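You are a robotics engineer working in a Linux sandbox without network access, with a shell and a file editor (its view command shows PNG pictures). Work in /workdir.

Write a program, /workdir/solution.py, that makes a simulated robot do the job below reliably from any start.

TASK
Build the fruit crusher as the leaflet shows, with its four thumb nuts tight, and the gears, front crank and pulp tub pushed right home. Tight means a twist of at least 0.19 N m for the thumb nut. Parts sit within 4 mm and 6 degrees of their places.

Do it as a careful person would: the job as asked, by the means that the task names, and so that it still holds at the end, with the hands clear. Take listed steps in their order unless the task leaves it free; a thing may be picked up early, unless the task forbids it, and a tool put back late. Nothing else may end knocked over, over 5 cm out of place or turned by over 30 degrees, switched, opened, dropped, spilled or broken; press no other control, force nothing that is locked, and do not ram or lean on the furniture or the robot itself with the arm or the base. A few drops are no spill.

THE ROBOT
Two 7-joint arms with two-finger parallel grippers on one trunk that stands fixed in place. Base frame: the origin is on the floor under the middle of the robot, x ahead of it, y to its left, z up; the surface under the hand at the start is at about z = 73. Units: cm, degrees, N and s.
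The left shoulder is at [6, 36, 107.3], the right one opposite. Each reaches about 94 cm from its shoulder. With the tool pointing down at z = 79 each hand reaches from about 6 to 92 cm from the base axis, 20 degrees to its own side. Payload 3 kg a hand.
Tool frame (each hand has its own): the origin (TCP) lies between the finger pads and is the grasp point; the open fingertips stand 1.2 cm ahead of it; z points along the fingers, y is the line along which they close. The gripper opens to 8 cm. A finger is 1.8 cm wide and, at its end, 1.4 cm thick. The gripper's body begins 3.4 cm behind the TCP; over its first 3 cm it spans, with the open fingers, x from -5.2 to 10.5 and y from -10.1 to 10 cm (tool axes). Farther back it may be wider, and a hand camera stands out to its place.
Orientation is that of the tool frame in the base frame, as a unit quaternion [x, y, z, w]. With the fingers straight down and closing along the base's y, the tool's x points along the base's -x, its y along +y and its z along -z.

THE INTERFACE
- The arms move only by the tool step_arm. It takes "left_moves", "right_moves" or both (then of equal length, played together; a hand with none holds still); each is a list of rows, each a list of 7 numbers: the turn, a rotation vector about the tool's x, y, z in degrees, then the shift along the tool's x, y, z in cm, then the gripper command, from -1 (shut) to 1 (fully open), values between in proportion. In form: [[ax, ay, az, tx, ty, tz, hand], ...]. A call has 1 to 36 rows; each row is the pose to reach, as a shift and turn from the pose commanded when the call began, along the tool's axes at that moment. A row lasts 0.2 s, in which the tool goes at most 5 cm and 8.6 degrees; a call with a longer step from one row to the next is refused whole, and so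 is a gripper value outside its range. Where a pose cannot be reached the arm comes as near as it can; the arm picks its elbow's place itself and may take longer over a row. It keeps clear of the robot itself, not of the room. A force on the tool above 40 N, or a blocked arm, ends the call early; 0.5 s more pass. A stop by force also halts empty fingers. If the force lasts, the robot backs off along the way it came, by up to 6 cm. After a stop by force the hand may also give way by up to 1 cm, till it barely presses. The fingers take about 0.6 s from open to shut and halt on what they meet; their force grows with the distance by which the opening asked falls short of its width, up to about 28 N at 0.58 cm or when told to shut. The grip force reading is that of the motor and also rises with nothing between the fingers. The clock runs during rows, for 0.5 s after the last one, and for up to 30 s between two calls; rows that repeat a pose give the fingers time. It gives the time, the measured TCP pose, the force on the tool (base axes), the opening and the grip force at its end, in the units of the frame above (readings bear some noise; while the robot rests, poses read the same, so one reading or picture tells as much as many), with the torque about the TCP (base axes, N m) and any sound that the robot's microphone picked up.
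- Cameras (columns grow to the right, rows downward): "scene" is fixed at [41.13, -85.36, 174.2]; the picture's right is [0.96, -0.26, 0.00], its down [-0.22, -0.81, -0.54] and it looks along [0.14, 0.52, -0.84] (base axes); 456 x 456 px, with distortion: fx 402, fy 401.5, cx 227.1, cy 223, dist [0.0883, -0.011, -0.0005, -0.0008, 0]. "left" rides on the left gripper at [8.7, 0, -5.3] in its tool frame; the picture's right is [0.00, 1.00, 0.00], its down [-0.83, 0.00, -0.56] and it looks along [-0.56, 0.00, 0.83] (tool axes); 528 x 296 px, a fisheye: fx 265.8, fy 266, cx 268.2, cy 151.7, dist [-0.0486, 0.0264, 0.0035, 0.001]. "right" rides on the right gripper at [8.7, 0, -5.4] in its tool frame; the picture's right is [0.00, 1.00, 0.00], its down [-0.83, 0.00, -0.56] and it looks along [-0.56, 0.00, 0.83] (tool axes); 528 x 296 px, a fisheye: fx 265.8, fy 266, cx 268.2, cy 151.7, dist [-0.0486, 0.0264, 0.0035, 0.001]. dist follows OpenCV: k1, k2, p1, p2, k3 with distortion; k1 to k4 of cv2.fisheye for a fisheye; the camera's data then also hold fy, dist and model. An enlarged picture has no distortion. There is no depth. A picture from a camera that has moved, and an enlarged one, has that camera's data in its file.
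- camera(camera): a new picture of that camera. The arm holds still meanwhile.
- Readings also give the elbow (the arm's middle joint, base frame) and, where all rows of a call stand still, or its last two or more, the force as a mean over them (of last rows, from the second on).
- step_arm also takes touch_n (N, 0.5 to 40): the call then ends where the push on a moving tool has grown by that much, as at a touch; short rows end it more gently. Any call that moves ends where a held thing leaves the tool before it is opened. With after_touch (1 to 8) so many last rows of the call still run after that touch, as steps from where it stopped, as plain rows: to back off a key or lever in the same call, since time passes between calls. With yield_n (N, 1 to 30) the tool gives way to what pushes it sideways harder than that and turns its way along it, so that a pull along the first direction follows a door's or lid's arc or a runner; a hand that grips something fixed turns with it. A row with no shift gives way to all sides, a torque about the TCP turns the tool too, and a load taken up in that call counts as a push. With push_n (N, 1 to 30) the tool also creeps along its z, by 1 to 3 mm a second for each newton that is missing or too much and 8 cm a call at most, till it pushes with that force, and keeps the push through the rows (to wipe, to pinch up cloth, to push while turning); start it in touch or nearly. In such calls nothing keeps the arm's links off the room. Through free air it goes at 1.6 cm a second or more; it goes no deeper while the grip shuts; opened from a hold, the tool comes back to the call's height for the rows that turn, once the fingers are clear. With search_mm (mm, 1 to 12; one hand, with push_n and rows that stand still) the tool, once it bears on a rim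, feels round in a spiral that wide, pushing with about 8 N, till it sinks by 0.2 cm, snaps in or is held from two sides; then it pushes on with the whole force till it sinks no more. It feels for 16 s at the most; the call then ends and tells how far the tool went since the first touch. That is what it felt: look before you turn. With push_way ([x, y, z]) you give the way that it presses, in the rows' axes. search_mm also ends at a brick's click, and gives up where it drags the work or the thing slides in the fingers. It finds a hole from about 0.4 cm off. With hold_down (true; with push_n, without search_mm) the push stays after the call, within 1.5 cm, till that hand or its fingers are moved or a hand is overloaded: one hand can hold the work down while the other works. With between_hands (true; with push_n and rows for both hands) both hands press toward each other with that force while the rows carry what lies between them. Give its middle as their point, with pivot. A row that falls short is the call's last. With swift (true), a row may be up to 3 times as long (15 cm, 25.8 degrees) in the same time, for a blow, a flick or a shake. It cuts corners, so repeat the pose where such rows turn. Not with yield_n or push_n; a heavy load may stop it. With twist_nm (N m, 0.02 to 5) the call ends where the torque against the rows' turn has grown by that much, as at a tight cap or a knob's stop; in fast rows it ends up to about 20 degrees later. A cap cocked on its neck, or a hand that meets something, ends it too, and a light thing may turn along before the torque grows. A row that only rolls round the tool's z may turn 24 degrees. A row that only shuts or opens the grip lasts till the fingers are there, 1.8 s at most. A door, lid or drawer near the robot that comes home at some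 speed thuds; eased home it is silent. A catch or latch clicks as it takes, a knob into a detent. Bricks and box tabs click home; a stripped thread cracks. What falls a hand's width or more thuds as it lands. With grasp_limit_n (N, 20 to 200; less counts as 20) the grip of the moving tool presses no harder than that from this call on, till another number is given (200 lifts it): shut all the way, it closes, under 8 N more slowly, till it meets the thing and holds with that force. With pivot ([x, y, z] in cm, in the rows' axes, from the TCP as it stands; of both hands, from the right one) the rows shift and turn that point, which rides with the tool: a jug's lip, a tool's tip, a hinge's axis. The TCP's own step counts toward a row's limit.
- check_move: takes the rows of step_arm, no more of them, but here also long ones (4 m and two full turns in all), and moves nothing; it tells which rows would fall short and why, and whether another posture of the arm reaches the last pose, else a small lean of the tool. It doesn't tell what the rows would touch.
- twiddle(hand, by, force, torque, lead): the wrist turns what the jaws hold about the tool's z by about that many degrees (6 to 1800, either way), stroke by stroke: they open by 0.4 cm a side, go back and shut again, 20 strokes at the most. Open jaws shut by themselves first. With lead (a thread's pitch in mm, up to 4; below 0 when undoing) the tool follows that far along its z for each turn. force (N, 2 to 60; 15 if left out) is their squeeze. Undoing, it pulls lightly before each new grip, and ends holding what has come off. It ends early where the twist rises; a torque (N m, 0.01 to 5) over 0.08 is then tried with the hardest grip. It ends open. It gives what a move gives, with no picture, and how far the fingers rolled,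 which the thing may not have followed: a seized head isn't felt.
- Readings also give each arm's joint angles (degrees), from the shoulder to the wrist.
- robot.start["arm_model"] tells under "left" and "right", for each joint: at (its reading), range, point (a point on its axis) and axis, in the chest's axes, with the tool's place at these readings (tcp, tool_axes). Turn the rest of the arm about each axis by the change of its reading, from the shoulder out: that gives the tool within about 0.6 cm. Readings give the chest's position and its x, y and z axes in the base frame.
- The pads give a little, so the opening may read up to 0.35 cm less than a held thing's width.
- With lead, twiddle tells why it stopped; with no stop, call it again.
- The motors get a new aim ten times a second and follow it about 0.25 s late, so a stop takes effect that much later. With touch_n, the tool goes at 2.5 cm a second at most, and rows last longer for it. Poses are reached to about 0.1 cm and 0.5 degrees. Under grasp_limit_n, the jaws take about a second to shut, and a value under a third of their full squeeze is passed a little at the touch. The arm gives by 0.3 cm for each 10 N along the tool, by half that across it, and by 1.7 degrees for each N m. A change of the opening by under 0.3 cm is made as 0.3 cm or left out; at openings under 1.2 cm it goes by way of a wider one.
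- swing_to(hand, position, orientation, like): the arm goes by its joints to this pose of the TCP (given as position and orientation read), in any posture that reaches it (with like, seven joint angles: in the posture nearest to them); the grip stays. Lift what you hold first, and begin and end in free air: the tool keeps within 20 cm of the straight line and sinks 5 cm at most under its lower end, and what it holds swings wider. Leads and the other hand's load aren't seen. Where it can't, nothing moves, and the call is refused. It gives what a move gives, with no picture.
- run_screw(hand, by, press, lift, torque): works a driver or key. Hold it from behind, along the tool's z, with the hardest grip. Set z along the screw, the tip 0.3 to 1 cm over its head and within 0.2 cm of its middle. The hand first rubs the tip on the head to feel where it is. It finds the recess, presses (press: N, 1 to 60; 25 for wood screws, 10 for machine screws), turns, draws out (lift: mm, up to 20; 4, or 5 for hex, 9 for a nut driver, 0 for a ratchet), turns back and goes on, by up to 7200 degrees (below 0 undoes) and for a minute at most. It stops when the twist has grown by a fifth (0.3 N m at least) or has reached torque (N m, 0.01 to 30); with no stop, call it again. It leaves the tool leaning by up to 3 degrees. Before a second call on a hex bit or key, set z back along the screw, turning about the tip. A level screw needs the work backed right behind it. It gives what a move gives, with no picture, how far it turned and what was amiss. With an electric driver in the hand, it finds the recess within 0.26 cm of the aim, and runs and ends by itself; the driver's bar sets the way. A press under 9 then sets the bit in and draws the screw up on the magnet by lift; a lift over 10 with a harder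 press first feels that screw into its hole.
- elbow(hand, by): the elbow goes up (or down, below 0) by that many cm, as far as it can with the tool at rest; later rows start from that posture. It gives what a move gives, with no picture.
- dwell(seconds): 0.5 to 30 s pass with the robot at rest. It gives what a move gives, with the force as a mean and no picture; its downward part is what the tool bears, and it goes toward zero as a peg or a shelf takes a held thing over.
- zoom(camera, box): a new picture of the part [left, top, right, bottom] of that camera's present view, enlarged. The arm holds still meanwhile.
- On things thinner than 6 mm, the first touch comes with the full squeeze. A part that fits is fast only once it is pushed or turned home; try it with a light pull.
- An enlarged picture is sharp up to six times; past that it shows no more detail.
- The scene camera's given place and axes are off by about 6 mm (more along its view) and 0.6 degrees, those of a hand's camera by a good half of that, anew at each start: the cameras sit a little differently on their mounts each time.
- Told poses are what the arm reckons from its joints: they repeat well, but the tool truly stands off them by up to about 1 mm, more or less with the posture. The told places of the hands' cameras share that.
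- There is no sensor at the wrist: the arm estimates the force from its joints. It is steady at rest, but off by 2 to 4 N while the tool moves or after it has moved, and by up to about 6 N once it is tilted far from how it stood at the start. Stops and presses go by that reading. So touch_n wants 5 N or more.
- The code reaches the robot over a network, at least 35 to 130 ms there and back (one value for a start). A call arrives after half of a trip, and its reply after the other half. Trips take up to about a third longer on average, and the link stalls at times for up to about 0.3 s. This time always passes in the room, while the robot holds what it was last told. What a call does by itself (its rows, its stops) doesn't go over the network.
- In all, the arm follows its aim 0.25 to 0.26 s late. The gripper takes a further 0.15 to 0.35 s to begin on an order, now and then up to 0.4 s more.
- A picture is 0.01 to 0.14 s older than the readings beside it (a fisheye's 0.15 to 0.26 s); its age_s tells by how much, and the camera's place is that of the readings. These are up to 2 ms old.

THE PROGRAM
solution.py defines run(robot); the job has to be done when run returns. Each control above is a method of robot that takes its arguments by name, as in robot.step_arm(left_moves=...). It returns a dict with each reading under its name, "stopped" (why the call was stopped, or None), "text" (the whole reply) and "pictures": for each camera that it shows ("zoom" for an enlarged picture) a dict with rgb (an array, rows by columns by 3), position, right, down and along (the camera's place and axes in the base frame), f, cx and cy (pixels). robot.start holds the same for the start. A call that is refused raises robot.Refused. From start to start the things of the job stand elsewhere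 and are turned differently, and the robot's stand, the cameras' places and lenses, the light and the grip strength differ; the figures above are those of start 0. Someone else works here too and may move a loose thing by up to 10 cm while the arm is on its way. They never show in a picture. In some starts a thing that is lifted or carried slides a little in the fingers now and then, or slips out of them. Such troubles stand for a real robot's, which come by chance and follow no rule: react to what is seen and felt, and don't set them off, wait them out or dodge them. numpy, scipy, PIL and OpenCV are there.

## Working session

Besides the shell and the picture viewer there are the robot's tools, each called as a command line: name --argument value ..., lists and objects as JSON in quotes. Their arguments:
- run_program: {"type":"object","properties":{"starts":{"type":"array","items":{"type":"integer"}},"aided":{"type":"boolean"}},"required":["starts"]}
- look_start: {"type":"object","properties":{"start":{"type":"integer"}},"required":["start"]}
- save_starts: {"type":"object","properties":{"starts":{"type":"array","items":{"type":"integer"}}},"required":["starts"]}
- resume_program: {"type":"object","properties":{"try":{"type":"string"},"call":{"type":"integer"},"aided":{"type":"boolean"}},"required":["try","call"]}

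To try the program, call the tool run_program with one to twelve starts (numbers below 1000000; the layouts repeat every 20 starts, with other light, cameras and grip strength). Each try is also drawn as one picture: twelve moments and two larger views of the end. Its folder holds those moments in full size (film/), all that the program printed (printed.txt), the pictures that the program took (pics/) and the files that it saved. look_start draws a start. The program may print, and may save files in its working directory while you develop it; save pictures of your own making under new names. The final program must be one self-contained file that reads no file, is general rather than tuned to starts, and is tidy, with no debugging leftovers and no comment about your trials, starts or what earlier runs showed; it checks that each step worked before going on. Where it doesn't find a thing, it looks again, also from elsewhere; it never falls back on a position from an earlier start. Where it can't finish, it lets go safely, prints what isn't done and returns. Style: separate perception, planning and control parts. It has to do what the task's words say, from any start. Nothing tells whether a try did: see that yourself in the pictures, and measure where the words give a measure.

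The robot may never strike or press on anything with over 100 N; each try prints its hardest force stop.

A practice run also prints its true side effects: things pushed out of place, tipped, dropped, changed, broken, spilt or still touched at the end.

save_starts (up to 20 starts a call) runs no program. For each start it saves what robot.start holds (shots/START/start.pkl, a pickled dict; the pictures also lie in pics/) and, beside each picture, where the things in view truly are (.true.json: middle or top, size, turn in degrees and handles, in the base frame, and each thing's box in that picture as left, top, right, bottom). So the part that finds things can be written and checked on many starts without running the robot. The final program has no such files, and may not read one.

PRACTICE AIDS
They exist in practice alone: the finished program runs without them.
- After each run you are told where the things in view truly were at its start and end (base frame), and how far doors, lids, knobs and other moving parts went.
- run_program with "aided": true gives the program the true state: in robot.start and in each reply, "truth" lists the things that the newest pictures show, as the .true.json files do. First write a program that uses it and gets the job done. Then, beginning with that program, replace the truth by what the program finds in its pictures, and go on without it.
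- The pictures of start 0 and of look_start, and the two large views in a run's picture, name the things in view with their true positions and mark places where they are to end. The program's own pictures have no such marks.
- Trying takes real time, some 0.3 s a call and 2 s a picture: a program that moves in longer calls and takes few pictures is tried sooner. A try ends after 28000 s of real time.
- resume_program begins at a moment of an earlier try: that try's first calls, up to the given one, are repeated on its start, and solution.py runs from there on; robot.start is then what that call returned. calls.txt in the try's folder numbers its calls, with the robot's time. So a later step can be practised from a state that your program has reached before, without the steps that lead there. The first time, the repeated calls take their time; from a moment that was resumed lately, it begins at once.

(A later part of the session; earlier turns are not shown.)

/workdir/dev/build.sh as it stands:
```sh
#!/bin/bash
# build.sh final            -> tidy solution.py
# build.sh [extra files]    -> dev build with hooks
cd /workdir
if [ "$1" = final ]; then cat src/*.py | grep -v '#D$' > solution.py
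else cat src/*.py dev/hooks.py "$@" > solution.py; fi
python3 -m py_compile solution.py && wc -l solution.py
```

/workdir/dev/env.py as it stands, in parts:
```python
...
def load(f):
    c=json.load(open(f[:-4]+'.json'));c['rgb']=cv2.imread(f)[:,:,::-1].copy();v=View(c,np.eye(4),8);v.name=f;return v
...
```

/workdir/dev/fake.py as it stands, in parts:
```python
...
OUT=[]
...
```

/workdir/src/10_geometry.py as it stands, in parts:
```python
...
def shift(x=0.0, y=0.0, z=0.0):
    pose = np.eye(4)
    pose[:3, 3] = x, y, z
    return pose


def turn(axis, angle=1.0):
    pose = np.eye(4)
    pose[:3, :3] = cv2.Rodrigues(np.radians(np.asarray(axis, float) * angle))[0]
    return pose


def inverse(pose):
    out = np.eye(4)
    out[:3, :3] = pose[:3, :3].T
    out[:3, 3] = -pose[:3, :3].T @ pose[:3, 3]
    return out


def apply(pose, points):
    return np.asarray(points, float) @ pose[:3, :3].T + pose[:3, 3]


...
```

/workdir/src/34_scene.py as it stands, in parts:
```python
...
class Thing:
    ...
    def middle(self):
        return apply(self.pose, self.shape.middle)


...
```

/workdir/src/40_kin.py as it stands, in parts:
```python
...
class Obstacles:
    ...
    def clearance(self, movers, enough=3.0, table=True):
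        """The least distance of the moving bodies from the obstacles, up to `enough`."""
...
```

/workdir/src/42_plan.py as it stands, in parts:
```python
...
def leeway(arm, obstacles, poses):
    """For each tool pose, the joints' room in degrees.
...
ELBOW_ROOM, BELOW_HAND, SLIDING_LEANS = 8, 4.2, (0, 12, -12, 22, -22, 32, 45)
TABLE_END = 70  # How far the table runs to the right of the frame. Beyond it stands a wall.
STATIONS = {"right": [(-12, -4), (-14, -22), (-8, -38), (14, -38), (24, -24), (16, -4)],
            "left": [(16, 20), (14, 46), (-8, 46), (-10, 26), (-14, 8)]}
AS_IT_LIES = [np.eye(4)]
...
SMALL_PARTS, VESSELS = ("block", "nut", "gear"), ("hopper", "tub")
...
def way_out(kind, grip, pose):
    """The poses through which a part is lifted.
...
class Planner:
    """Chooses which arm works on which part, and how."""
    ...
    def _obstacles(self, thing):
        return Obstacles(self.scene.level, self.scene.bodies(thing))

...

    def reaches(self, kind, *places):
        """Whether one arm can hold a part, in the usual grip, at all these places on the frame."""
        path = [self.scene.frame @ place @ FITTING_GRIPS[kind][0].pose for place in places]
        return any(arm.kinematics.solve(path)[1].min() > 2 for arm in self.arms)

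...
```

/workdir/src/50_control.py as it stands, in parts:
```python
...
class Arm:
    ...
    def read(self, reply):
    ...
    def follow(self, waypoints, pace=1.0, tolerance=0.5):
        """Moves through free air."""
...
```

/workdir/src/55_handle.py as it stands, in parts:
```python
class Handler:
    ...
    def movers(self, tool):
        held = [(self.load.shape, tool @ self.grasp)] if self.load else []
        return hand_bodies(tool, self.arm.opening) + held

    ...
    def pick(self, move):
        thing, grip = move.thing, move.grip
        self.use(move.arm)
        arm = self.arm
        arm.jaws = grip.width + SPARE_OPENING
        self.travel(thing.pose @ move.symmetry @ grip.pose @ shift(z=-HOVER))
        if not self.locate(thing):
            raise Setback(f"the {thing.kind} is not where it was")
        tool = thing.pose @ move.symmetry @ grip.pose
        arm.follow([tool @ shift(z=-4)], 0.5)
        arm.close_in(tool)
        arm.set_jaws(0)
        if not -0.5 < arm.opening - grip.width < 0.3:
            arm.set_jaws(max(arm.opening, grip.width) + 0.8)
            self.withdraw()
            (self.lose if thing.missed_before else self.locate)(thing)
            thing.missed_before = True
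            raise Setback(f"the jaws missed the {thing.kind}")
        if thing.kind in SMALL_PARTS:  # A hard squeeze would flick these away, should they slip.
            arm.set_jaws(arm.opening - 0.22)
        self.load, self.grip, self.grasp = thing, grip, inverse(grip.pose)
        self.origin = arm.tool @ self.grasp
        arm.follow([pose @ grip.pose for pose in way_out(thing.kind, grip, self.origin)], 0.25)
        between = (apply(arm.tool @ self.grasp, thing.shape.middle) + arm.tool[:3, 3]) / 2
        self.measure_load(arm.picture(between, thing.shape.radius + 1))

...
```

```bash
cd /workdir; python3 - <<'E'
import sys; sys.path.insert(0,'dev'); from sub import *
sub('''TABLE_END = 70  # How far the table runs to the right of the frame. Beyond it stands a wall.
''','''TABLE_END = 70  # How far the table runs to the right of the frame. Beyond it stands a wall.
TABLE_FRONT = 25.5  # How far it runs in front of the frame's middle.
''')
sub('''    def reaches(self, kind, *places):''','''    def in_from_edge(self, thing, arm, movers):
        """Tool poses that take a small part in from the table's edge before they lift it, or None."""
        frame, obstacles = self.scene.frame, self._obstacles(thing)
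        berth = TABLE_FRONT + apply(inverse(frame), thing.middle)[0]
        if thing.kind not in SMALL_PARTS or berth > 5:
            return None
        for wanted, yaw in itertools.product((8, 6), (0, 30, -30)):
            slide = (wanted - berth) * apply(turn(Z, yaw), frame[:3, 0])
            path = [shift(*part * slide + 0.6 * Z) @ arm.tool for part in np.linspace(0, 1, 5)]
            path.append(shift(z=4.4) @ path[-1])
            bodies = [body for tool in path[1:] for body in movers(tool)]
            if obstacles.clearance(bodies, 1, False) > 0.7 and leeway(arm, obstacles, path).min() > 5:
                return path
        return None

    def reaches(self, kind, *places):''')
sub('''        arm.follow([pose @ grip.pose for pose in way_out(thing.kind, grip, self.origin)], 0.25)
''','''        lift = [pose @ grip.pose for pose in way_out(thing.kind, grip, self.origin)]
        arm.follow(self.planner.in_from_edge(thing, arm, self.movers) or lift, 0.25)
''')
E
cat dev/dry.sh; cat dev/fake.py
```

```text
#!/bin/bash
# dry.sh : dry run of all 20 layouts, flags only
cd /workdir
(python3 dev/fake.py 0 1 2 3 4 5 6 7 8 9 > /tmp/d1.txt 2>&1 & python3 dev/fake.py 10 11 12 13 14 15 16 17 18 19 > /tmp/d2.txt 2>&1; wait); cat /tmp/d1.txt /tmp/d2.txt | python3 -c "
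import sys,re
for l in sys.stdin:
    w=re.split(r' (?=[a-z]{3}:)',l.strip()); print(w[0],*[x for x in w[1:] if '[' in x or 'FAIL' in x],end=' | ')"
# offline kinematic dry run: fake.py K... (layouts)
exec(open('/workdir/dev/env.py').read())
OUT=[]
def note(*a):
    if a[0]=='detour': OUT.append(f'[det {a[1]} {a[2]:.0f}]')
    if a[0]=='action': OUT.append(f"{a[2][0].upper()}{a[5]:.1f}"+('' if a[6]=='direct' else '~' if a[1]=='Move' else '>'))
B=[None]
def play(arm,poses,**o):
    b=B[0]; J,room=arm.kinematics.solve(poses)
    if room.min()<0: OUT.append(f'[unreach {int((room<0).sum())}/{len(poses)}{"END" if room[-1]<0 else ""}]')
    sr=arm.kinematics.shoulder_room(J).min()
    if sr<-0.5: OUT.append(f'[shoulder {sr:.1f}]')
    jump=np.abs(np.diff(np.vstack([arm.joints,J])[np.r_[True,room>0]],axis=0))
    if len(jump) and jump.max()>60: OUT.append(f'[jump j{jump.max(0).argmax()+1} {jump.max():.0f}]')
    if 'touch_n' not in o and len(poses)>2:
        ob=Obstacles(b.scene.level,b.scene.bodies(b.load))
        c=[ob.clearance(hand_bodies(p,max(arm.jaws,arm.opening)),1) for p in poses]
        if min(c[1:])<0: OUT.append(f'[hit {min(c):.1f}@{int(np.argmin(c))}/{len(c)}]')
    arm.tool,arm.joints,arm.stopped=poses[-1],J[-1],''
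    arm.opening=max(arm.jaws,b.grip.width if b.load else getattr(b,'_w',0))
Arm.play=play
Arm.picture=lambda *a:1
Arm.raise_elbow=lambda a:None
Arm.unwind=lambda a:None
def screw(a,*x): a.jaws=a.opening=3.85; return True
Arm.screw=screw
class Dry(Builder):
    def locate(s,*a): return True
    def lose(s,*a): pass
    def measure_load(s,*a): pass
    def measure_frame(s,*a): pass
    def inspect(s,t,*a): return True
    def pick(s,m):
        s.use(m.arm); s._w=m.grip.width; Builder.pick(s,m); s._w=0
    def set_down(s,goal):
        s.extra.append((s.load.shape,goal[-1],(255,0,255))); t=s.load; Builder.set_down(s,goal)
        if t.kind in ('block','nut'):
            sl=slant(t.kind,t.pose); want=0 if sl<45 else 180 if sl>135 else 90 if t.kind=='block' else 76
            if abs(sl-want)>2:
                m=t.middle; p=turn(unit(np.cross(Z,t.pose[:3,2])),want-sl)@t.pose; p[:3,3]=m; t.pose=shift(z=s.scene.level-bounds(t.shape,p)[0][2])@p; OUT.append(f'({sl:.0f})')
    def shove(s,st,force=0):
        OUT.append('s'+(f'{st.arm.side[0].upper()}{st.cost:.1f}' if st else '?')); 
        if st: s.scene.things.remove(st.thing)
        try: Builder.shove(s,st,0)
        finally:
            if st: s.scene.things.append(st.thing)
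        return 0,True
    def shaft_roll(s,end):
        s.use(s.right)
        if not s.look(apply(s.scene.frame,[end*SHAFT_X,-9.5,SHAFT_Z]),19,4,60,-5): OUT.append('[no shaft view]')
        return -7.5
    def read_bore(s,g):
        s.use(s.right); g.bore_known=True
        if abs(g.pose[1,1])>0.3 and g.pose[1,1]<0: g.pose=g.pose@turn(Y,30)
if __name__=='__main__':
  ims=[]
  for k in map(int,sys.argv[1:]):
    b=restore(srun(k),1); b.__class__=Dry; B[0]=b; b.extra=[]; t0=time.time(); line=[]
    for n,(name,f,*a) in list(enumerate(b.steps()))[1:]:
        OUT.clear()
        try: f(*a)
        except Setback as e:
            OUT.append(f'FAIL({e})'); b.load=None
        line.append(name.split()[-1][:3]+':'+','.join(OUT))
    print(k,f'{time.time()-t0:.0f}s',' '.join(line),flush=True)
    cv2.imwrite(f'/tmp/dry_{k:02d}.png',topmap(restore(srun(k),1),b.extra,str(k)))
def upto(k,n):
    b=restore(srun(k),1); b.__class__=Dry; B[0]=b; b.extra=[]
    for name,f,*a in b.steps()[1:n]:
        try: f(*a)
        except Setback as e: b.load=None
    return b
```

```bash
cd /workdir; python3 - <<'E'
s=open('dev/fake.py').read()
if 'in_from_edge' not in s:
    s=s.replace("class Dry(Builder):","""_edge=Planner.in_from_edge
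def edge(p,thing,arm,movers):
    r=_edge(p,thing,arm,movers); berth=TABLE_FRONT+apply(inverse(p.scene.frame),thing.middle)[0]
    if thing.kind in SMALL_PARTS and berth<=5: OUT.append(f'[edge {berth:.1f}+{(r[-1]-r[0])[0,3] if r else 0:.1f}]')
    return r
Planner.in_from_edge=edge
class Dry(Builder):""")
    open('dev/fake.py','w').write(s)
E
time dev/dry.sh
```

```text
0 25s | 1 15s | 2 28s | 3 21s blo:R-0.3,[edge 2.3+5.7] | 4 24s blo:R0.6,[edge 2.9+5.1] | 5 24s | 6 22s nut:R0.9,[edge 2.9+5.1] | 7 27s dow:[hit -0.1@0/8] | 8 16s blo:R1.9,[edge 1.0+0.0] nut:R-3.7,[edge 4.3+3.7] nut:R-3.0,[edge 2.6+5.4] nut:R-1.2,[edge 3.3+4.7] | 9 22s blo:L-1.3,[edge 3.2+0.0] blo:R2.8,[edge 4.6+3.4] nut:R-1.5,[edge 3.8+4.2] | 10 41s nut:R-3.4,[edge 3.2+4.8] | 11 32s nut:R-3.8,[edge 4.8+3.2] nut:R-2.3,[edge 4.0+4.0] nut:L-0.2,[edge 4.7+3.3] | 12 28s gea:R4.3~,[unreach 1/11],[jump j3 67],[unreach 3/7],[jump j3 68],[unreach 1/18],R2.2,sR1.3 dow:[hit -0.1@0/8] | 13 19s blo:R1.6,[edge 1.7+0.0] bar:R10.0,[jump j5 77],[jump j5 66] | 14 26s | 15 25s bar:R0.7>,R4.4~,[unreach 4/15],[jump j5 82],[jump j5 68],R-0.9 | 16 21s nut:R-3.7,[edge 3.1+4.9] nut:R-1.6,[edge 4.9+3.1] | 17 29s | 18 27s blo:R-0.8,[edge 3.7+4.3] bar:L0.9>,sL0.9,L5.9,[det 5 0] tub:L1.9,[det 0 7],sL1.6 | 19 13s | 
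real	4m22.095s
user	8m2.186s
sys	0m0.238s
```

```bash
cd /workdir; python3 - <<'E'
import sys; sys.path.insert(0,'dev'); from sub import *
sub('''        for wanted, yaw in itertools.product((8, 6), (0, 30, -30)):
''','''        for height, wanted, yaw in itertools.product((0.6, 1.8), (8, 6), (0, 30, -30)):
''')
sub('''            path = [shift(*part * slide + 0.6 * Z) @ arm.tool for part in np.linspace(0, 1, 5)]
            path.append(shift(z=4.4) @ path[-1])
''','''            path = [shift(*part * slide + height * Z) @ arm.tool for part in np.linspace(0, 1, 5)]
            path.append(shift(*slide + 5 * Z) @ arm.tool)
''')
E
(python3 dev/fake.py 8 9 > /tmp/d1.txt & python3 dev/fake.py 13 > /tmp/d2.txt; wait); cat /tmp/d1.txt /tmp/d2.txt | cut -c1-200
```

```text
8 15s blo:L-3.2 blo:R-1.4 blo:L1.2 blo:R1.9,[edge 1.0+4.3] rol:R7.2 rol:R7.3 bar:R2.2 bar:L0.4>,sL0.4,R2.4 nut:R-3.7,[edge 4.3+3.7] nut:R-3.3 nut:R-3.0,[edge 2.6+5.4] nut:R-1.2,[edge 3.3+4.7] gea:R7.6
9 20s blo:L-4.2 blo:L-1.3,[edge 3.2+0.0] blo:R-1.0 blo:R2.8,[edge 4.6+3.4] rol:R6.4 rol:R6.7 bar:R0.6 bar:R1.8>,R3.6~,R-2.2 nut:L-4.1 nut:R-1.7 nut:R-1.5,[edge 3.8+4.2] nut:L-1.2 gea:R7.9,sR1.3 gea:R8
13 18s blo:R-0.7 blo:R1.6,[edge 1.7+0.0] blo:R5.8 blo:L3.2~,R0.1 rol:R9.2 rol:R9.2 bar:R6.4 bar:R10.0,[jump j5 77],[jump j5 66] nut:R-1.8 nut:R-0.6 nut:R0.2 nut:R0.6 gea:R9.3,sR1.3 gea:R10.0,sR1.7 cra
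```

```bash
cd /workdir; dev/build.sh final; grep -nE 'note\(|show\(|#D|keep_view' solution.py; awk 'length>104{print FILENAME": "FNR}' solution.py; python3 -m pyflakes solution.py 2>&1 | head; cp solution.py dev/final_5.py; diff dev/final_4.py dev/final_5.py
```

```text
2571 solution.py
python3.13: No module named pyflakes
206a207
> TUB_HANDLE = box((-10, -6.4), 1.2, (2.75, 4.4))
301c302
<     solids = [box(6.4, 4.3, (0, 0.3)), box((-10, -6.4), 1.2, (2.75, 4.4))]
---
>     solids = [TUB_HANDLE, box(6.4, 4.3, (0, 0.3))]
372a374,377
> # For things that look much the same after a half-turn, the parts that tell their ends apart.
> TELLTALES = {"tub": Shape([TUB_HANDLE]),
>              "roller rack": Shape([apply(place, SHAFT.solids[1])
>                                    for _, place in RACK_LOADS["roller rack"]], step=0.15)}
815c820
<         self.bore_known = False
---
>         self.bore_known = self.missed_before = False
893a899,906
>     def right_way_round(self, views, kind, pose):
>         """A pose or its half-turn, whichever has the telltale part where the views show it."""
>         def evidence(turned):
>             return sum(fit([view], TELLTALES[kind], turned, ON_TABLE / 2, self.bodies(),
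>                            reaches=(4, 2))[1] for view in views)
> 
>         return max(pose, pose @ turn(Z, 180), key=evidence) if kind in TELLTALES else pose
> 
903c916
<                     self.add(kind, pose)
---
>                     self.add(kind, self.right_way_round(views, kind, pose))
944c957
<                 self.add(kind, pose)
---
>                 self.add(kind, self.right_way_round(views, kind, pose))
1212a1226
> TABLE_FRONT = 25.5  # How far it runs in front of the frame's middle.
1467a1482,1496
>     def in_from_edge(self, thing, arm, movers):
>         """Tool poses that take a small part in from the table's edge before they lift it, or None."""
>         frame, obstacles = self.scene.frame, self._obstacles(thing)
>         berth = TABLE_FRONT + apply(inverse(frame), thing.middle)[0]
>         if thing.kind not in SMALL_PARTS or berth > 5:
>             return None
>         for height, wanted, yaw in itertools.product((0.6, 1.8), (8, 6), (0, 30, -30)):
>             slide = (wanted - berth) * apply(turn(Z, yaw), frame[:3, 0])
>             path = [shift(*part * slide + height * Z) @ arm.tool for part in np.linspace(0, 1, 5)]
>             path.append(shift(*slide + 5 * Z) @ arm.tool)
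>             bodies = [body for tool in path[1:] for body in movers(tool)]
>             if obstacles.clearance(bodies, 1, False) > 0.7 and leeway(arm, obstacles, path).min() > 5:
>                 return path
>         return None
> 
2080c2109,2110
<             self.locate(thing)
---
>             (self.lose if thing.missed_before else self.locate)(thing)
>             thing.missed_before = True
2086c2116,2117
<         arm.follow([pose @ grip.pose for pose in way_out(thing.kind, grip, self.origin)], 0.25)
---
>         lift = [pose @ grip.pose for pose in way_out(thing.kind, grip, self.origin)]
>         arm.follow(self.planner.in_from_edge(thing, arm, self.movers) or lift, 0.25)
```

run_program --starts '[305,306,307,310,313,314,323,328]'

```text
start 305: the program ran to its end; ended at 1900 s after 635 calls; force stops 0; side effects: none; picture: runs/062_start305/film.png
truly, at the start (base frame, cm): bearing block middle [56.1, 17.0, 74.3], turned -124.0 degrees; bearing block middle [46.8, 22.7, 74.3], turned 125.0 degrees; bearing block middle [40.2, -16.4, 74.3], turned 150.0 degrees; bearing block middle [43.2, 7.4, 74.3], turned 9.0 degrees; fluted roller middle [55.4, -51.8, 76.6], turned 13.0 degrees; gear middle [37.0, -51.0, 77.1], turned -6.0 degrees; keeper bar middle [34.3, -16.3, 73.5], turned -6.0 degrees; fluted roller middle [63.5, -49.9, 76.6], turned -167.0 degrees; gear middle [36.4, -56.4, 77.1], turned -6.0 degrees; keeper bar middle [50.4, -30.7, 73.5], turned -96.0 degrees; crank middle [41.1, -40.9, 74.1], turned 10.0 degrees; hopper middle [63.4, 33.2, 76.9], turned -79.0 degrees; pulp tub middle [61.3, 2.3, 75.5], turned -91.0 degrees; thumb nut middle [43.5, 15.8, 74.6], turned -78.0 degrees; thumb nut middle [39.7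, 21.2, 74.6], turned 17.0 degrees; thumb nut middle [38.6, 15.3, 74.6], turned -92.0 degrees
truly, at the end (base frame, cm): bearing block middle [57.6, -20.6, 84.2], turned 90.0 degrees; bearing block middle [57.6, -9.4, 84.2], turned 90.0 degrees; bearing block middle [52.4, -20.6, 84.2], turned 90.0 degrees; bearing block middle [52.4, -9.4, 84.2], turned 90.0 degrees; fluted roller middle [52.4, -16.6, 84.5], turned 180.0 degrees; gear middle [57.5, -22.6, 84.5], turned 0.0 degrees; keeper bar middle [55.1, -9.4, 86.0], turned 90.0 degrees; fluted roller middle [57.5, -16.6, 84.5], turned 0.0 degrees; keeper bar middle [55.0, -20.6, 86.0], turned -90.0 degrees; crank middle [52.4, -27.2, 81.0], turned 3.0 degrees; hopper middle [55.0, -15.1, 91.4], turned -90.0 degrees; pulp tub middle [53.4, -15.0, 77.1], turned -90.0 degrees; thumb nut middle [46.5, -9.4, 88.1], turned -149.0 degrees; thumb nut middle [63.5, -9.4, 88.1], turned 7.0 degrees; thumb nut middle [63.5, -20.6, 88.1], turned -96.0 degrees; thumb nut middle [46.5, -20.6, 88.1], turned -135.0 degrees
The fruit crusher is built.

start 306: the program ran to its end; ended at 1951 s after 640 calls; force stops 0; side effects: none; picture: runs/062_start306/film.png
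truly, at the start (base frame, cm): bearing block middle [58.7, 13.2, 74.3], turned 118.0 degrees; bearing block middle [56.9, -0.2, 74.3], turned -1.0 degrees; bearing block middle [54.2, 6.5, 74.3], turned 158.0 degrees; bearing block middle [52.6, 35.0, 74.3], turned -97.0 degrees; fluted roller middle [63.3, -45.4, 76.6], turned 2.0 degrees; gear middle [52.7, -53.3, 77.1], turned 5.0 degrees; keeper bar middle [42.1, -19.0, 73.5], turned 2.0 degrees; fluted roller middle [71.7, -45.1, 76.6], turned -178.0 degrees; gear middle [53.2, -58.7, 77.1], turned 5.0 degrees; keeper bar middle [47.4, -16.3, 73.5], turned -4.0 degrees; crank middle [50.6, -33.7, 74.1], turned 9.0 degrees; hopper middle [78.9, 26.2, 76.9], turned -167.0 degrees; pulp tub middle [73.3, 6.9, 75.5], turned -176.0 degrees; thumb nut middle [59.4, 20.5, 74.6], turned 10.0 degrees; thumb nut middle [46.7, 23.4, 74.6], turned -65.0 degrees; thumb nut middle [48.8, 11.0, 74.6], turned -63.0 degrees
truly, at the end (base frame, cm): bearing block middle [62.4, -9.4, 84.2], turned 90.0 degrees; bearing block middle [62.4, -20.6, 84.2], turned -90.0 degrees; bearing block middle [67.6, -20.6, 84.2], turned 90.0 degrees; bearing block middle [67.6, -9.4, 84.2], turned -90.0 degrees; fluted roller middle [62.4, -16.6, 84.5], turned 180.0 degrees; gear middle [67.6, -22.6, 84.5], turned 0.0 degrees; keeper bar middle [65.0, -9.4, 86.0], turned 90.0 degrees; fluted roller middle [67.6, -16.6, 84.5], turned 0.0 degrees; gear middle [62.4, -22.5, 84.5], turned -180.0 degrees; keeper bar middle [65.0, -20.5, 86.0], turned -90.0 degrees; crank middle [62.4, -27.2, 81.0], turned 3.0 degrees; hopper middle [64.9, -15.0, 91.4], turned 90.0 degrees; pulp tub middle [63.4, -15.0, 77.1], turned -90.0 degrees; thumb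 nut middle [56.5, -9.4, 88.1], turned 0.0 degrees; thumb nut middle [73.5, -9.4, 88.1], turned -78.0 degrees; thumb nut middle [73.5, -20.6, 88.1], turned -161.0 degrees
rear right bearing block: the jaws missed the block
The fruit crusher is built.

start 307: the program ran to its end; ended at 1944 s after 655 calls; force stops 0; side effects: none; picture: runs/062_start307/film.png
truly, at the start (base frame, cm): bearing block middle [46.4, 28.6, 74.3], turned 60.0 degrees; bearing block middle [35.9, 35.9, 74.3], turned 144.0 degrees; bearing block middle [34.2, -3.1, 74.3], turned -7.0 degrees; bearing block middle [67.7, 7.8, 74.3], turned 34.0 degrees; fluted roller middle [49.5, -44.2, 76.6], turned 5.0 degrees; gear middle [37.6, -44.7, 77.1], turned 8.0 degrees; keeper bar middle [27.7, -11.4, 73.5], turned 16.0 degrees; fluted roller middle [57.8, -43.6, 76.6], turned -175.0 degrees; gear middle [38.3, -50.1, 77.1], turned 8.0 degrees; keeper bar middle [54.3, -26.4, 73.5], turned -101.0 degrees; crank middle [35.6, -30.7, 74.1], turned -3.0 degrees; hopper middle [67.3, 29.6, 76.9], turned 157.0 degrees; pulp tub middle [47.3, 10.1, 75.5], turned -112.0 degrees; thumb nut middle [42.3, 37.5, 74.6], turned -79.0 degrees; thumb nut middle [36.2, 22.9, 74.6], turned -84.0 degrees; thumb nut middle [31.4, 21.9, 74.6], turned 78.0 degrees
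truly, at the end (base frame, cm): bearing block middle [47.4, -4.4, 84.2], turned 90.0 degrees; bearing block middle [52.6, -4.4, 84.2], turned 90.0 degrees; bearing block middle [47.4, -15.6, 84.2], turned -90.0 degrees; bearing block middle [52.6, -15.6, 84.2], turned 90.0 degrees; fluted roller middle [47.4, -11.6, 84.5], turned 180.0 degrees; gear middle [52.6, -17.6, 84.5], turned 0.0 degrees; keeper bar middle [50.1, -4.4, 86.0], turned 90.0 degrees; fluted roller middle [52.6, -11.6, 84.5], turned 0.0 degrees; gear middle [47.4, -17.6, 84.5], turned 180.0 degrees; keeper bar middle [50.0, -15.6, 86.0], turned -90.0 degrees; crank middle [47.3, -22.3, 81.1], turned -114.0 degrees; hopper middle [49.9, -10.0, 91.4], turned 90.0 degrees; pulp tub middle [48.4, -10.0, 77.1], turned -90.0 degrees; thumb nut middle [58.5, -4.4, 88.1], turned -85.0 degrees; thumb nut middle [41.5, -4.4, 88.1], turned -109.0 degrees; thumb nut middle [41.5, -15.6, 88.1], turned -141.0 degrees
The fruit crusher is built.

start 310: the program ran to its end; ended at 2055 s after 636 calls; force stops 0; side effects: none; picture: runs/062_start310/film.png
truly, at the start (base frame, cm): bearing block middle [45.8, 46.9, 74.3], turned 55.0 degrees; bearing block middle [51.2, 28.9, 74.3], turned 49.0 degrees; bearing block middle [44.4, 31.7, 74.3], turned -9.0 degrees; bearing block middle [38.2, 10.9, 74.3], turned 81.0 degrees; fluted roller middle [52.5, -34.7, 76.6], turned 8.0 degrees; gear middle [37.3, -40.6, 77.1], turned -2.0 degrees; keeper bar middle [34.4, -11.7, 73.5], turned -1.0 degrees; fluted roller middle [60.8, -33.5, 76.6], turned -172.0 degrees; gear middle [37.2, -46.0, 77.1], turned -2.0 degrees; keeper bar middle [40.5, -7.8, 73.5], turned -166.0 degrees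; crank middle [40.4, -28.6, 74.1], turned -17.0 degrees; hopper middle [67.7, 35.2, 76.9], turned -120.0 degrees; pulp tub middle [53.6, 17.6, 75.5], turned -96.0 degrees; thumb nut middle [32.7, 37.1, 74.6], turned -94.0 degrees; thumb nut middle [38.4, 29.0, 74.6], turned -21.0 degrees; thumb nut middle [41.4, 23.8, 74.6], turned -146.0 degrees
truly, at the end (base frame, cm): bearing block middle [57.6, 0.6, 84.2], turned 90.0 degrees; bearing block middle [57.6, -10.6, 84.2], turned 90.0 degrees; bearing block middle [52.4, 0.6, 84.2], turned -90.0 degrees; bearing block middle [52.4, -10.6, 84.2], turned 90.0 degrees; fluted roller middle [52.4, -6.6, 84.5], turned 180.0 degrees; gear middle [57.5, -12.6, 84.5], turned 0.0 degrees; keeper bar middle [55.0, 0.6, 86.0], turned -90.0 degrees; fluted roller middle [57.5, -6.6, 84.5], turned 0.0 degrees; gear middle [52.4, -12.6, 84.6], turned 180.0 degrees; keeper bar middle [55.1, -10.6, 86.0], turned -90.0 degrees; crank middle [52.2, -17.2, 81.1], turned -173.0 degrees; hopper middle [54.9, -5.0, 91.4], turned -90.0 degrees; pulp tub middle [53.4, -5.1, 77.1], turned -90.0 degrees; thumb nut middle [63.5, 0.6, 88.1], turned -157.0 degrees; thumb nut middle [46.5, 0.6, 88.1], turned -54.0 degrees; thumb nut middle [63.5, -10.6, 88.1], turned 144.0 degrees
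The fruit crusher is built.

start 313: the program ran to its end; ended at 2058 s after 687 calls; force stops 0; side effects: none; picture: runs/062_start313/film.png
truly, at the start (base frame, cm): bearing block middle [49.0, 18.5, 74.3], turned -74.0 degrees; bearing block middle [50.3, 24.7, 74.3], turned -45.0 degrees; bearing block middle [36.5, -1.6, 74.3], turned -128.0 degrees; bearing block middle [43.4, -35.6, 74.3], turned 161.0 degrees; fluted roller middle [59.6, -56.5, 76.6], turned -5.0 degrees; gear middle [48.5, -58.4, 77.1], turned 15.0 degrees; keeper bar middle [51.2, -41.9, 73.5], turned -91.0 degrees; fluted roller middle [67.9, -57.3, 76.6], turned 175.0 degrees; gear middle [49.8, -63.6, 77.1], turned 15.0 degrees; keeper bar middle [41.5, -19.1, 73.5], turned -6.0 degrees; crank middle [46.2, -48.7, 74.1], turned -3.0 degrees; hopper middle [63.9, 18.6, 76.9], turned 5.0 degrees; pulp tub middle [55.7, -0.8, 75.5], turned 127.0 degrees; thumb nut middle [42.5, 18.6, 74.6], turned -119.0 degrees; thumb nut middle [39.9, 7.7, 74.6], turned 100.0 degrees; thumb nut middle [42.8, 2.5, 74.6], turned -89.0 degrees
truly, at the end (base frame, cm): bearing block middle [62.5, -19.4, 84.2], turned -90.0 degrees; bearing block middle [57.4, -30.6, 84.2], turned -90.0 degrees; bearing block middle [57.4, -19.4, 84.2], turned -91.0 degrees; bearing block middle [62.6, -30.6, 84.2], turned 90.0 degrees; fluted roller middle [62.5, -26.6, 84.5], turned 0.0 degrees; gear middle [62.5, -32.6, 84.5], turned 0.0 degrees; keeper bar middle [60.0, -30.6, 86.0], turned -90.0 degrees; fluted roller middle [57.4, -26.6, 84.5], turned 179.0 degrees; gear middle [57.3, -32.6, 84.5], turned 179.0 degrees; keeper bar middle [60.1, -19.4, 86.0], turned 90.0 degrees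; crank middle [57.2, -37.2, 81.0], turned 177.0 degrees; hopper middle [59.9, -25.0, 91.4], turned 90.0 degrees; pulp tub middle [58.4, -25.0, 77.1], turned -90.0 degrees; thumb nut middle [68.5, -19.4, 88.1], turned -135.0 degrees; thumb nut middle [51.5, -19.4, 88.1], turned 90.0 degrees; thumb nut middle [68.5, -30.6, 88.1], turned -90.0 degrees
front right bearing block: the jaws missed the block
right keeper bar: no bar can be brought to its place
The fruit crusher is built.

start 314: the program ran to its end; ended at 1976 s after 682 calls; force stops 0; side effects: none; picture: runs/062_start314/film.png
truly, at the start (base frame, cm): bearing block middle [43.3, 20.0, 74.3], turned 70.0 degrees; bearing block middle [47.5, 2.9, 74.3], turned 53.0 degrees; bearing block middle [42.4, 30.1, 74.3], turned 8.0 degrees; bearing block middle [49.4, 9.8, 74.3], turned -59.0 degrees; fluted roller middle [57.1, -40.2, 76.6], turned 7.0 degrees; gear middle [39.0, -48.4, 77.1], turned 7.0 degrees; keeper bar middle [35.5, -5.8, 73.5], turned -2.0 degrees; fluted roller middle [65.4, -39.2, 76.6], turned -173.0 degrees; gear middle [39.6, -53.8, 77.1], turned 7.0 degrees; keeper bar middle [40.2, -6.9, 73.5], turned 6.0 degrees; crank middle [37.9, -33.0, 74.1], turned -11.0 degrees; hopper middle [67.1, 32.2, 76.9], turned 170.0 degrees; pulp tub middle [59.1, 13.4, 75.5], turned -176.0 degrees; thumb nut middle [41.7, 35.6, 74.6], turned -84.0 degrees; thumb nut middle [43.7, 14.3, 74.6], turned -89.0 degrees; thumb nut middle [35.6, 15.9, 74.6], turned -100.0 degrees
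truly, at the end (base frame, cm): bearing block middle [52.4, -4.4, 84.2], turned 90.0 degrees; bearing block middle [52.4, -15.6, 84.2], turned -90.0 degrees; bearing block middle [57.6, -4.4, 84.2], turned 90.0 degrees; bearing block middle [57.6, -15.6, 84.2], turned -90.0 degrees; fluted roller middle [52.4, -11.6, 84.5], turned 180.0 degrees; gear middle [57.5, -17.6, 84.5], turned 0.0 degrees; keeper bar middle [55.0, -4.4, 86.0], turned -90.0 degrees; fluted roller middle [57.5, -11.6, 84.5], turned 0.0 degrees; gear middle [52.4, -17.6, 84.5], turned 180.0 degrees; keeper bar middle [54.9, -15.6, 86.0], turned 89.0 degrees; crank middle [52.3, -22.2, 81.0], turned -125.0 degrees; hopper middle [55.0, -10.1, 91.4], turned 90.0 degrees; pulp tub middle [53.4, -10.0, 77.1], turned -90.0 degrees; thumb nut middle [63.5, -4.4, 88.1], turned -94.0 degrees; thumb nut middle [46.5, -15.6, 88.1], turned -108.0 degrees; thumb nut middle [46.5, -4.4, 88.1], turned -121.0 degrees
left keeper bar: something is in the hand's way
left keeper bar: the bar is not where it was
The fruit crusher is built.

start 323: the program ran to its end; ended at 2122 s after 713 calls; force stops 0; side effects: none; picture: runs/062_start323/film.png
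truly, at the start (base frame, cm): bearing block middle [59.2, 22.9, 74.3], turned 67.0 degrees; bearing block middle [36.6, 13.3, 74.3], turned -50.0 degrees; bearing block middle [77.5, 17.6, 74.3], turned 11.0 degrees; bearing block middle [59.5, 2.5, 74.3], turned -143.0 degrees; fluted roller middle [56.1, -39.7, 76.6], turned 1.0 degrees; gear middle [42.6, -43.2, 77.1], turned -15.0 degrees; keeper bar middle [39.9, -4.4, 73.5], turned -17.0 degrees; fluted roller middle [64.5, -39.6, 76.6], turned -179.0 degrees; gear middle [41.2, -48.4, 77.1], turned -15.0 degrees; keeper bar middle [44.1, -24.0, 73.5], turned -108.0 degrees; crank middle [42.5, -33.9, 74.1], turned 8.0 degrees; hopper middle [75.2, 34.6, 76.9], turned 13.0 degrees; pulp tub middle [64.4, 10.9, 75.5], turned -87.0 degrees; thumb nut middle [52.2, 29.4, 74.6], turned 1.0 degrees; thumb nut middle [43.4, 26.7, 74.6], turned -14.0 degrees; thumb nut middle [48.2, 17.7, 74.6], turned -114.0 degrees
truly, at the end (base frame, cm): bearing block middle [62.6, -4.4, 84.2], turned 90.0 degrees; bearing block middle [57.4, -4.4, 84.2], turned -90.0 degrees; bearing block middle [62.6, -15.6, 84.2], turned 90.0 degrees; bearing block middle [57.4, -15.6, 84.2], turned -90.0 degrees; fluted roller middle [57.4, -11.6, 84.5], turned 180.0 degrees; keeper bar middle [60.0, -4.4, 86.0], turned -90.0 degrees; fluted roller middle [62.6, -11.6, 84.5], turned 0.0 degrees; keeper bar middle [60.0, -15.7, 86.0], turned -90.0 degrees; crank middle [57.5, -22.2, 81.0], turned 5.0 degrees; hopper middle [59.9, -10.1, 91.4], turned 90.0 degrees; pulp tub middle [58.4, -9.8, 77.1], turned -90.0 degrees; thumb nut middle [68.5, -4.4, 88.1], turned 3.0 degrees; thumb nut middle [51.5, -4.4, 88.1], turned -29.0 degrees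; thumb nut middle [68.5, -15.6, 88.1], turned 127.0 degrees; thumb nut middle [51.5, -15.6, 88.1], turned -144.0 degrees
rear right bearing block: the part slipped out of the fingers
rear gear: the part slipped out of the fingers
hopper: the part slipped out of the fingers
The fruit crusher is built.

start 328: the program ran to its end; ended at 1824 s after 608 calls; force stops 0; side effects: none; picture: runs/062_start328/film.png
truly, at the start (base frame, cm): bearing block middle [49.1, 37.2, 74.3], turned 121.0 degrees; bearing block middle [45.7, 22.5, 74.3], turned -132.0 degrees; bearing block middle [30.6, 1.1, 74.3], turned -174.0 degrees; bearing block middle [42.4, 11.4, 74.3], turned 41.0 degrees; fluted roller middle [52.5, -40.0, 76.6], turned -9.0 degrees; gear middle [39.6, -43.6, 77.1], turned -1.0 degrees; keeper bar middle [35.2, -2.8, 73.5], turned -5.0 degrees; fluted roller middle [60.8, -41.4, 76.6], turned 171.0 degrees; gear middle [39.5, -49.0, 77.1], turned -1.0 degrees; keeper bar middle [39.5, -5.0, 73.5], turned 0.0 degrees; crank middle [50.3, -23.2, 74.1], turned 20.0 degrees; hopper middle [72.9, 34.3, 76.9], turned -160.0 degrees; pulp tub middle [58.8, 14.7, 75.5], turned 108.0 degrees; thumb nut middle [34.1, 34.0, 74.6], turned -86.0 degrees; thumb nut middle [32.4, 28.1, 74.6], turned -77.0 degrees; thumb nut middle [43.9, 29.4, 74.6], turned -90.0 degrees
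truly, at the end (base frame, cm): bearing block middle [57.6, 0.6, 84.2], turned 90.0 degrees; bearing block middle [52.4, 0.6, 84.2], turned -90.0 degrees; bearing block middle [52.4, -10.6, 84.2], turned -90.0 degrees; bearing block middle [57.6, -10.6, 84.2], turned 90.0 degrees; fluted roller middle [57.6, -6.6, 84.5], turned 0.0 degrees; gear middle [57.6, -12.6, 84.5], turned 0.0 degrees; keeper bar middle [55.0, 0.6, 86.0], turned -90.0 degrees; fluted roller middle [52.4, -6.6, 84.5], turned 180.0 degrees; gear middle [52.4, -12.5, 84.5], turned -180.0 degrees; keeper bar middle [55.1, -10.7, 86.0], turned -90.0 degrees; crank middle [52.5, -17.2, 81.0], turned -2.0 degrees; hopper middle [55.1, -5.0, 91.4], turned -90.0 degrees; pulp tub middle [53.4, -5.0, 77.1], turned -90.0 degrees; thumb nut middle [63.5, 0.6, 88.1], turned -89.0 degrees; thumb nut middle [63.5, -10.6, 88.1], turned -152.0 degrees; thumb nut middle [46.5, 0.6, 88.1], turned -102.0 degrees
The fruit crusher is built.
```

```bash
cd /workdir; cmp solution.py dev/final_5.py && echo same; ls runs/062_start323/film; ls runs/062_start323/pics | tail -12
```

```text
same
00_0s.png
01_38s.png
02_93s.png
03_168s.png
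04_269s.png
05_389s.png
06_606s.png
07_933s.png
08_1239s.png
09_1492s.png
10_1863s.png
11_2122s.png
739_zoom.json
739_zoom.png
742_zoom.json
742_zoom.png
748_zoom.json
748_zoom.png
753_zoom.json
753_zoom.png
756_zoom.json
756_zoom.png
771_zoom.json
771_zoom.png
```

View /workdir/runs/062_start323/film.png

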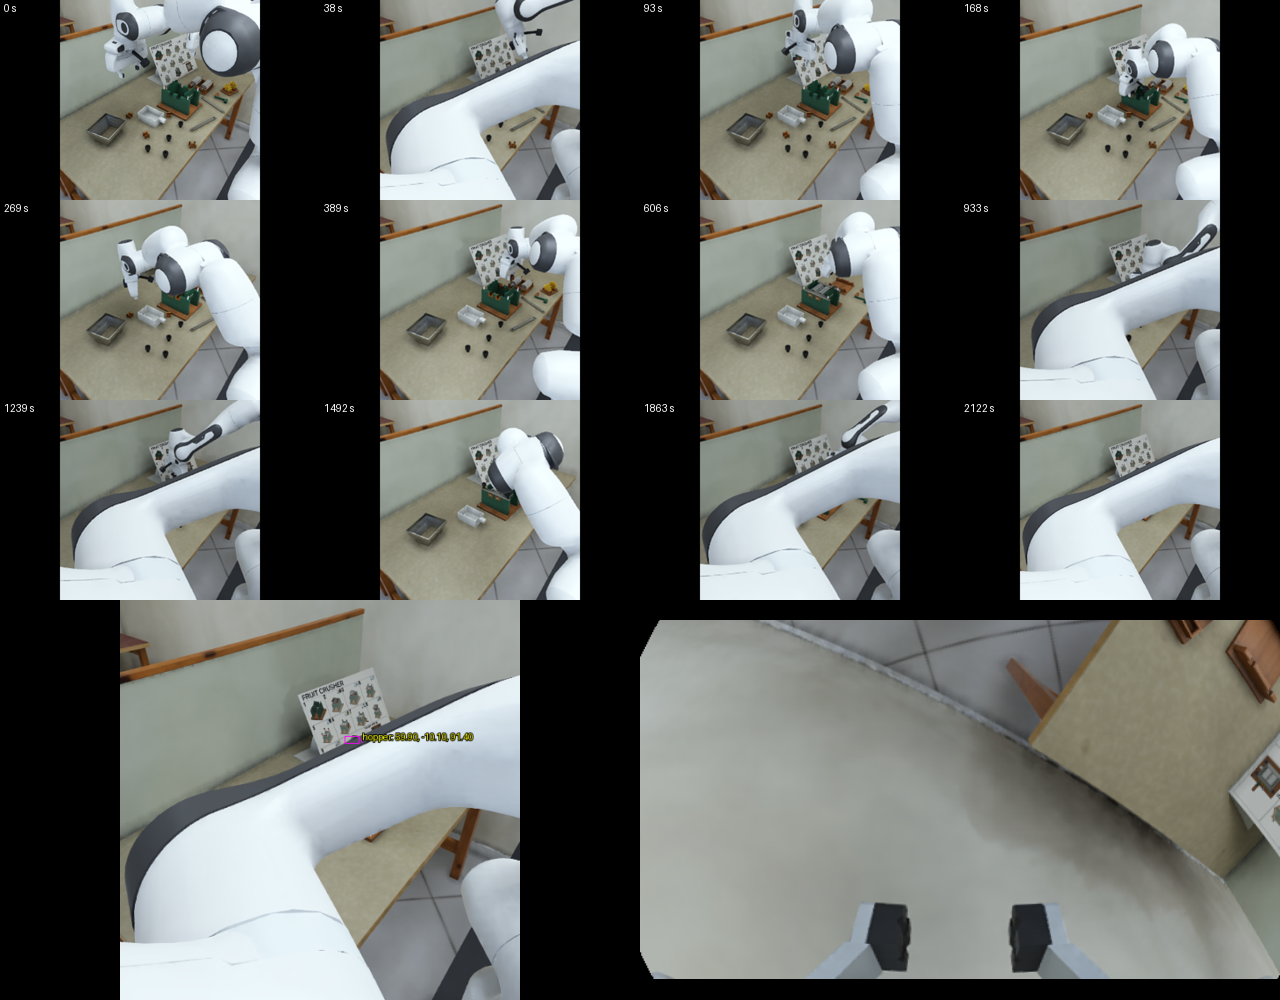

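```bash
cd /workdir; cat > dev/gearshots.py <<'E'
"""Tiles, for each run given, the last close view toward the shaft ends and the very last view."""
import sys,glob,json,numpy as np,cv2
FR=[(60,-20),(60,-15),(45,-10),(60,-10),(60,-15),(55,-15),(65,-15),(50,-10),(55,-5),(55,-5),(55,-5),(60,-5),(45,-5),(60,-25),(55,-10),(60,-20),(60,-5),(75,-15),(45,-25),(65,-25)]
ims=[]
for run in sys.argv[1:]:
    k=int(run.split('start')[1])%20; target=np.array([FR[k][0],FR[k][1]-7.6,84.5])
    F=sorted(glob.glob(f'runs/{run}/pics/*_zoom.png'),key=lambda f:int(f.split('/')[-1].split('_')[0]))
    def ok(f):
        c=json.load(open(f[:-4]+'.json')); d=target-np.array(c['position']); z=d@np.array(c['along'])
        u,v=(c['f']*(d@np.array(c[a]))/z for a in ('right','down'))
        return d[1]>6 and abs(u)<170 and abs(v)<200 and np.linalg.norm(d)<26
    f=[f for f in F if ok(f)][-1]; im=cv2.resize(cv2.imread(f),(330,330),interpolation=cv2.INTER_AREA)
    cv2.putText(im,run[-3:]+' '+f.split('/')[-1][:3]+'/'+F[-1].split('/')[-1][:3],(4,18),0,0.6,(0,0,255),2); ims.append(im)
while len(ims)%4: ims.append(np.zeros_like(ims[0]))
cv2.imwrite('view/a.png',np.vstack([np.hstack(ims[i:i+4]) for i in range(0,len(ims),4)]))
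E
python3 dev/gearshots.py $(ls runs | grep ^062_)
```

```text
(no output)
```

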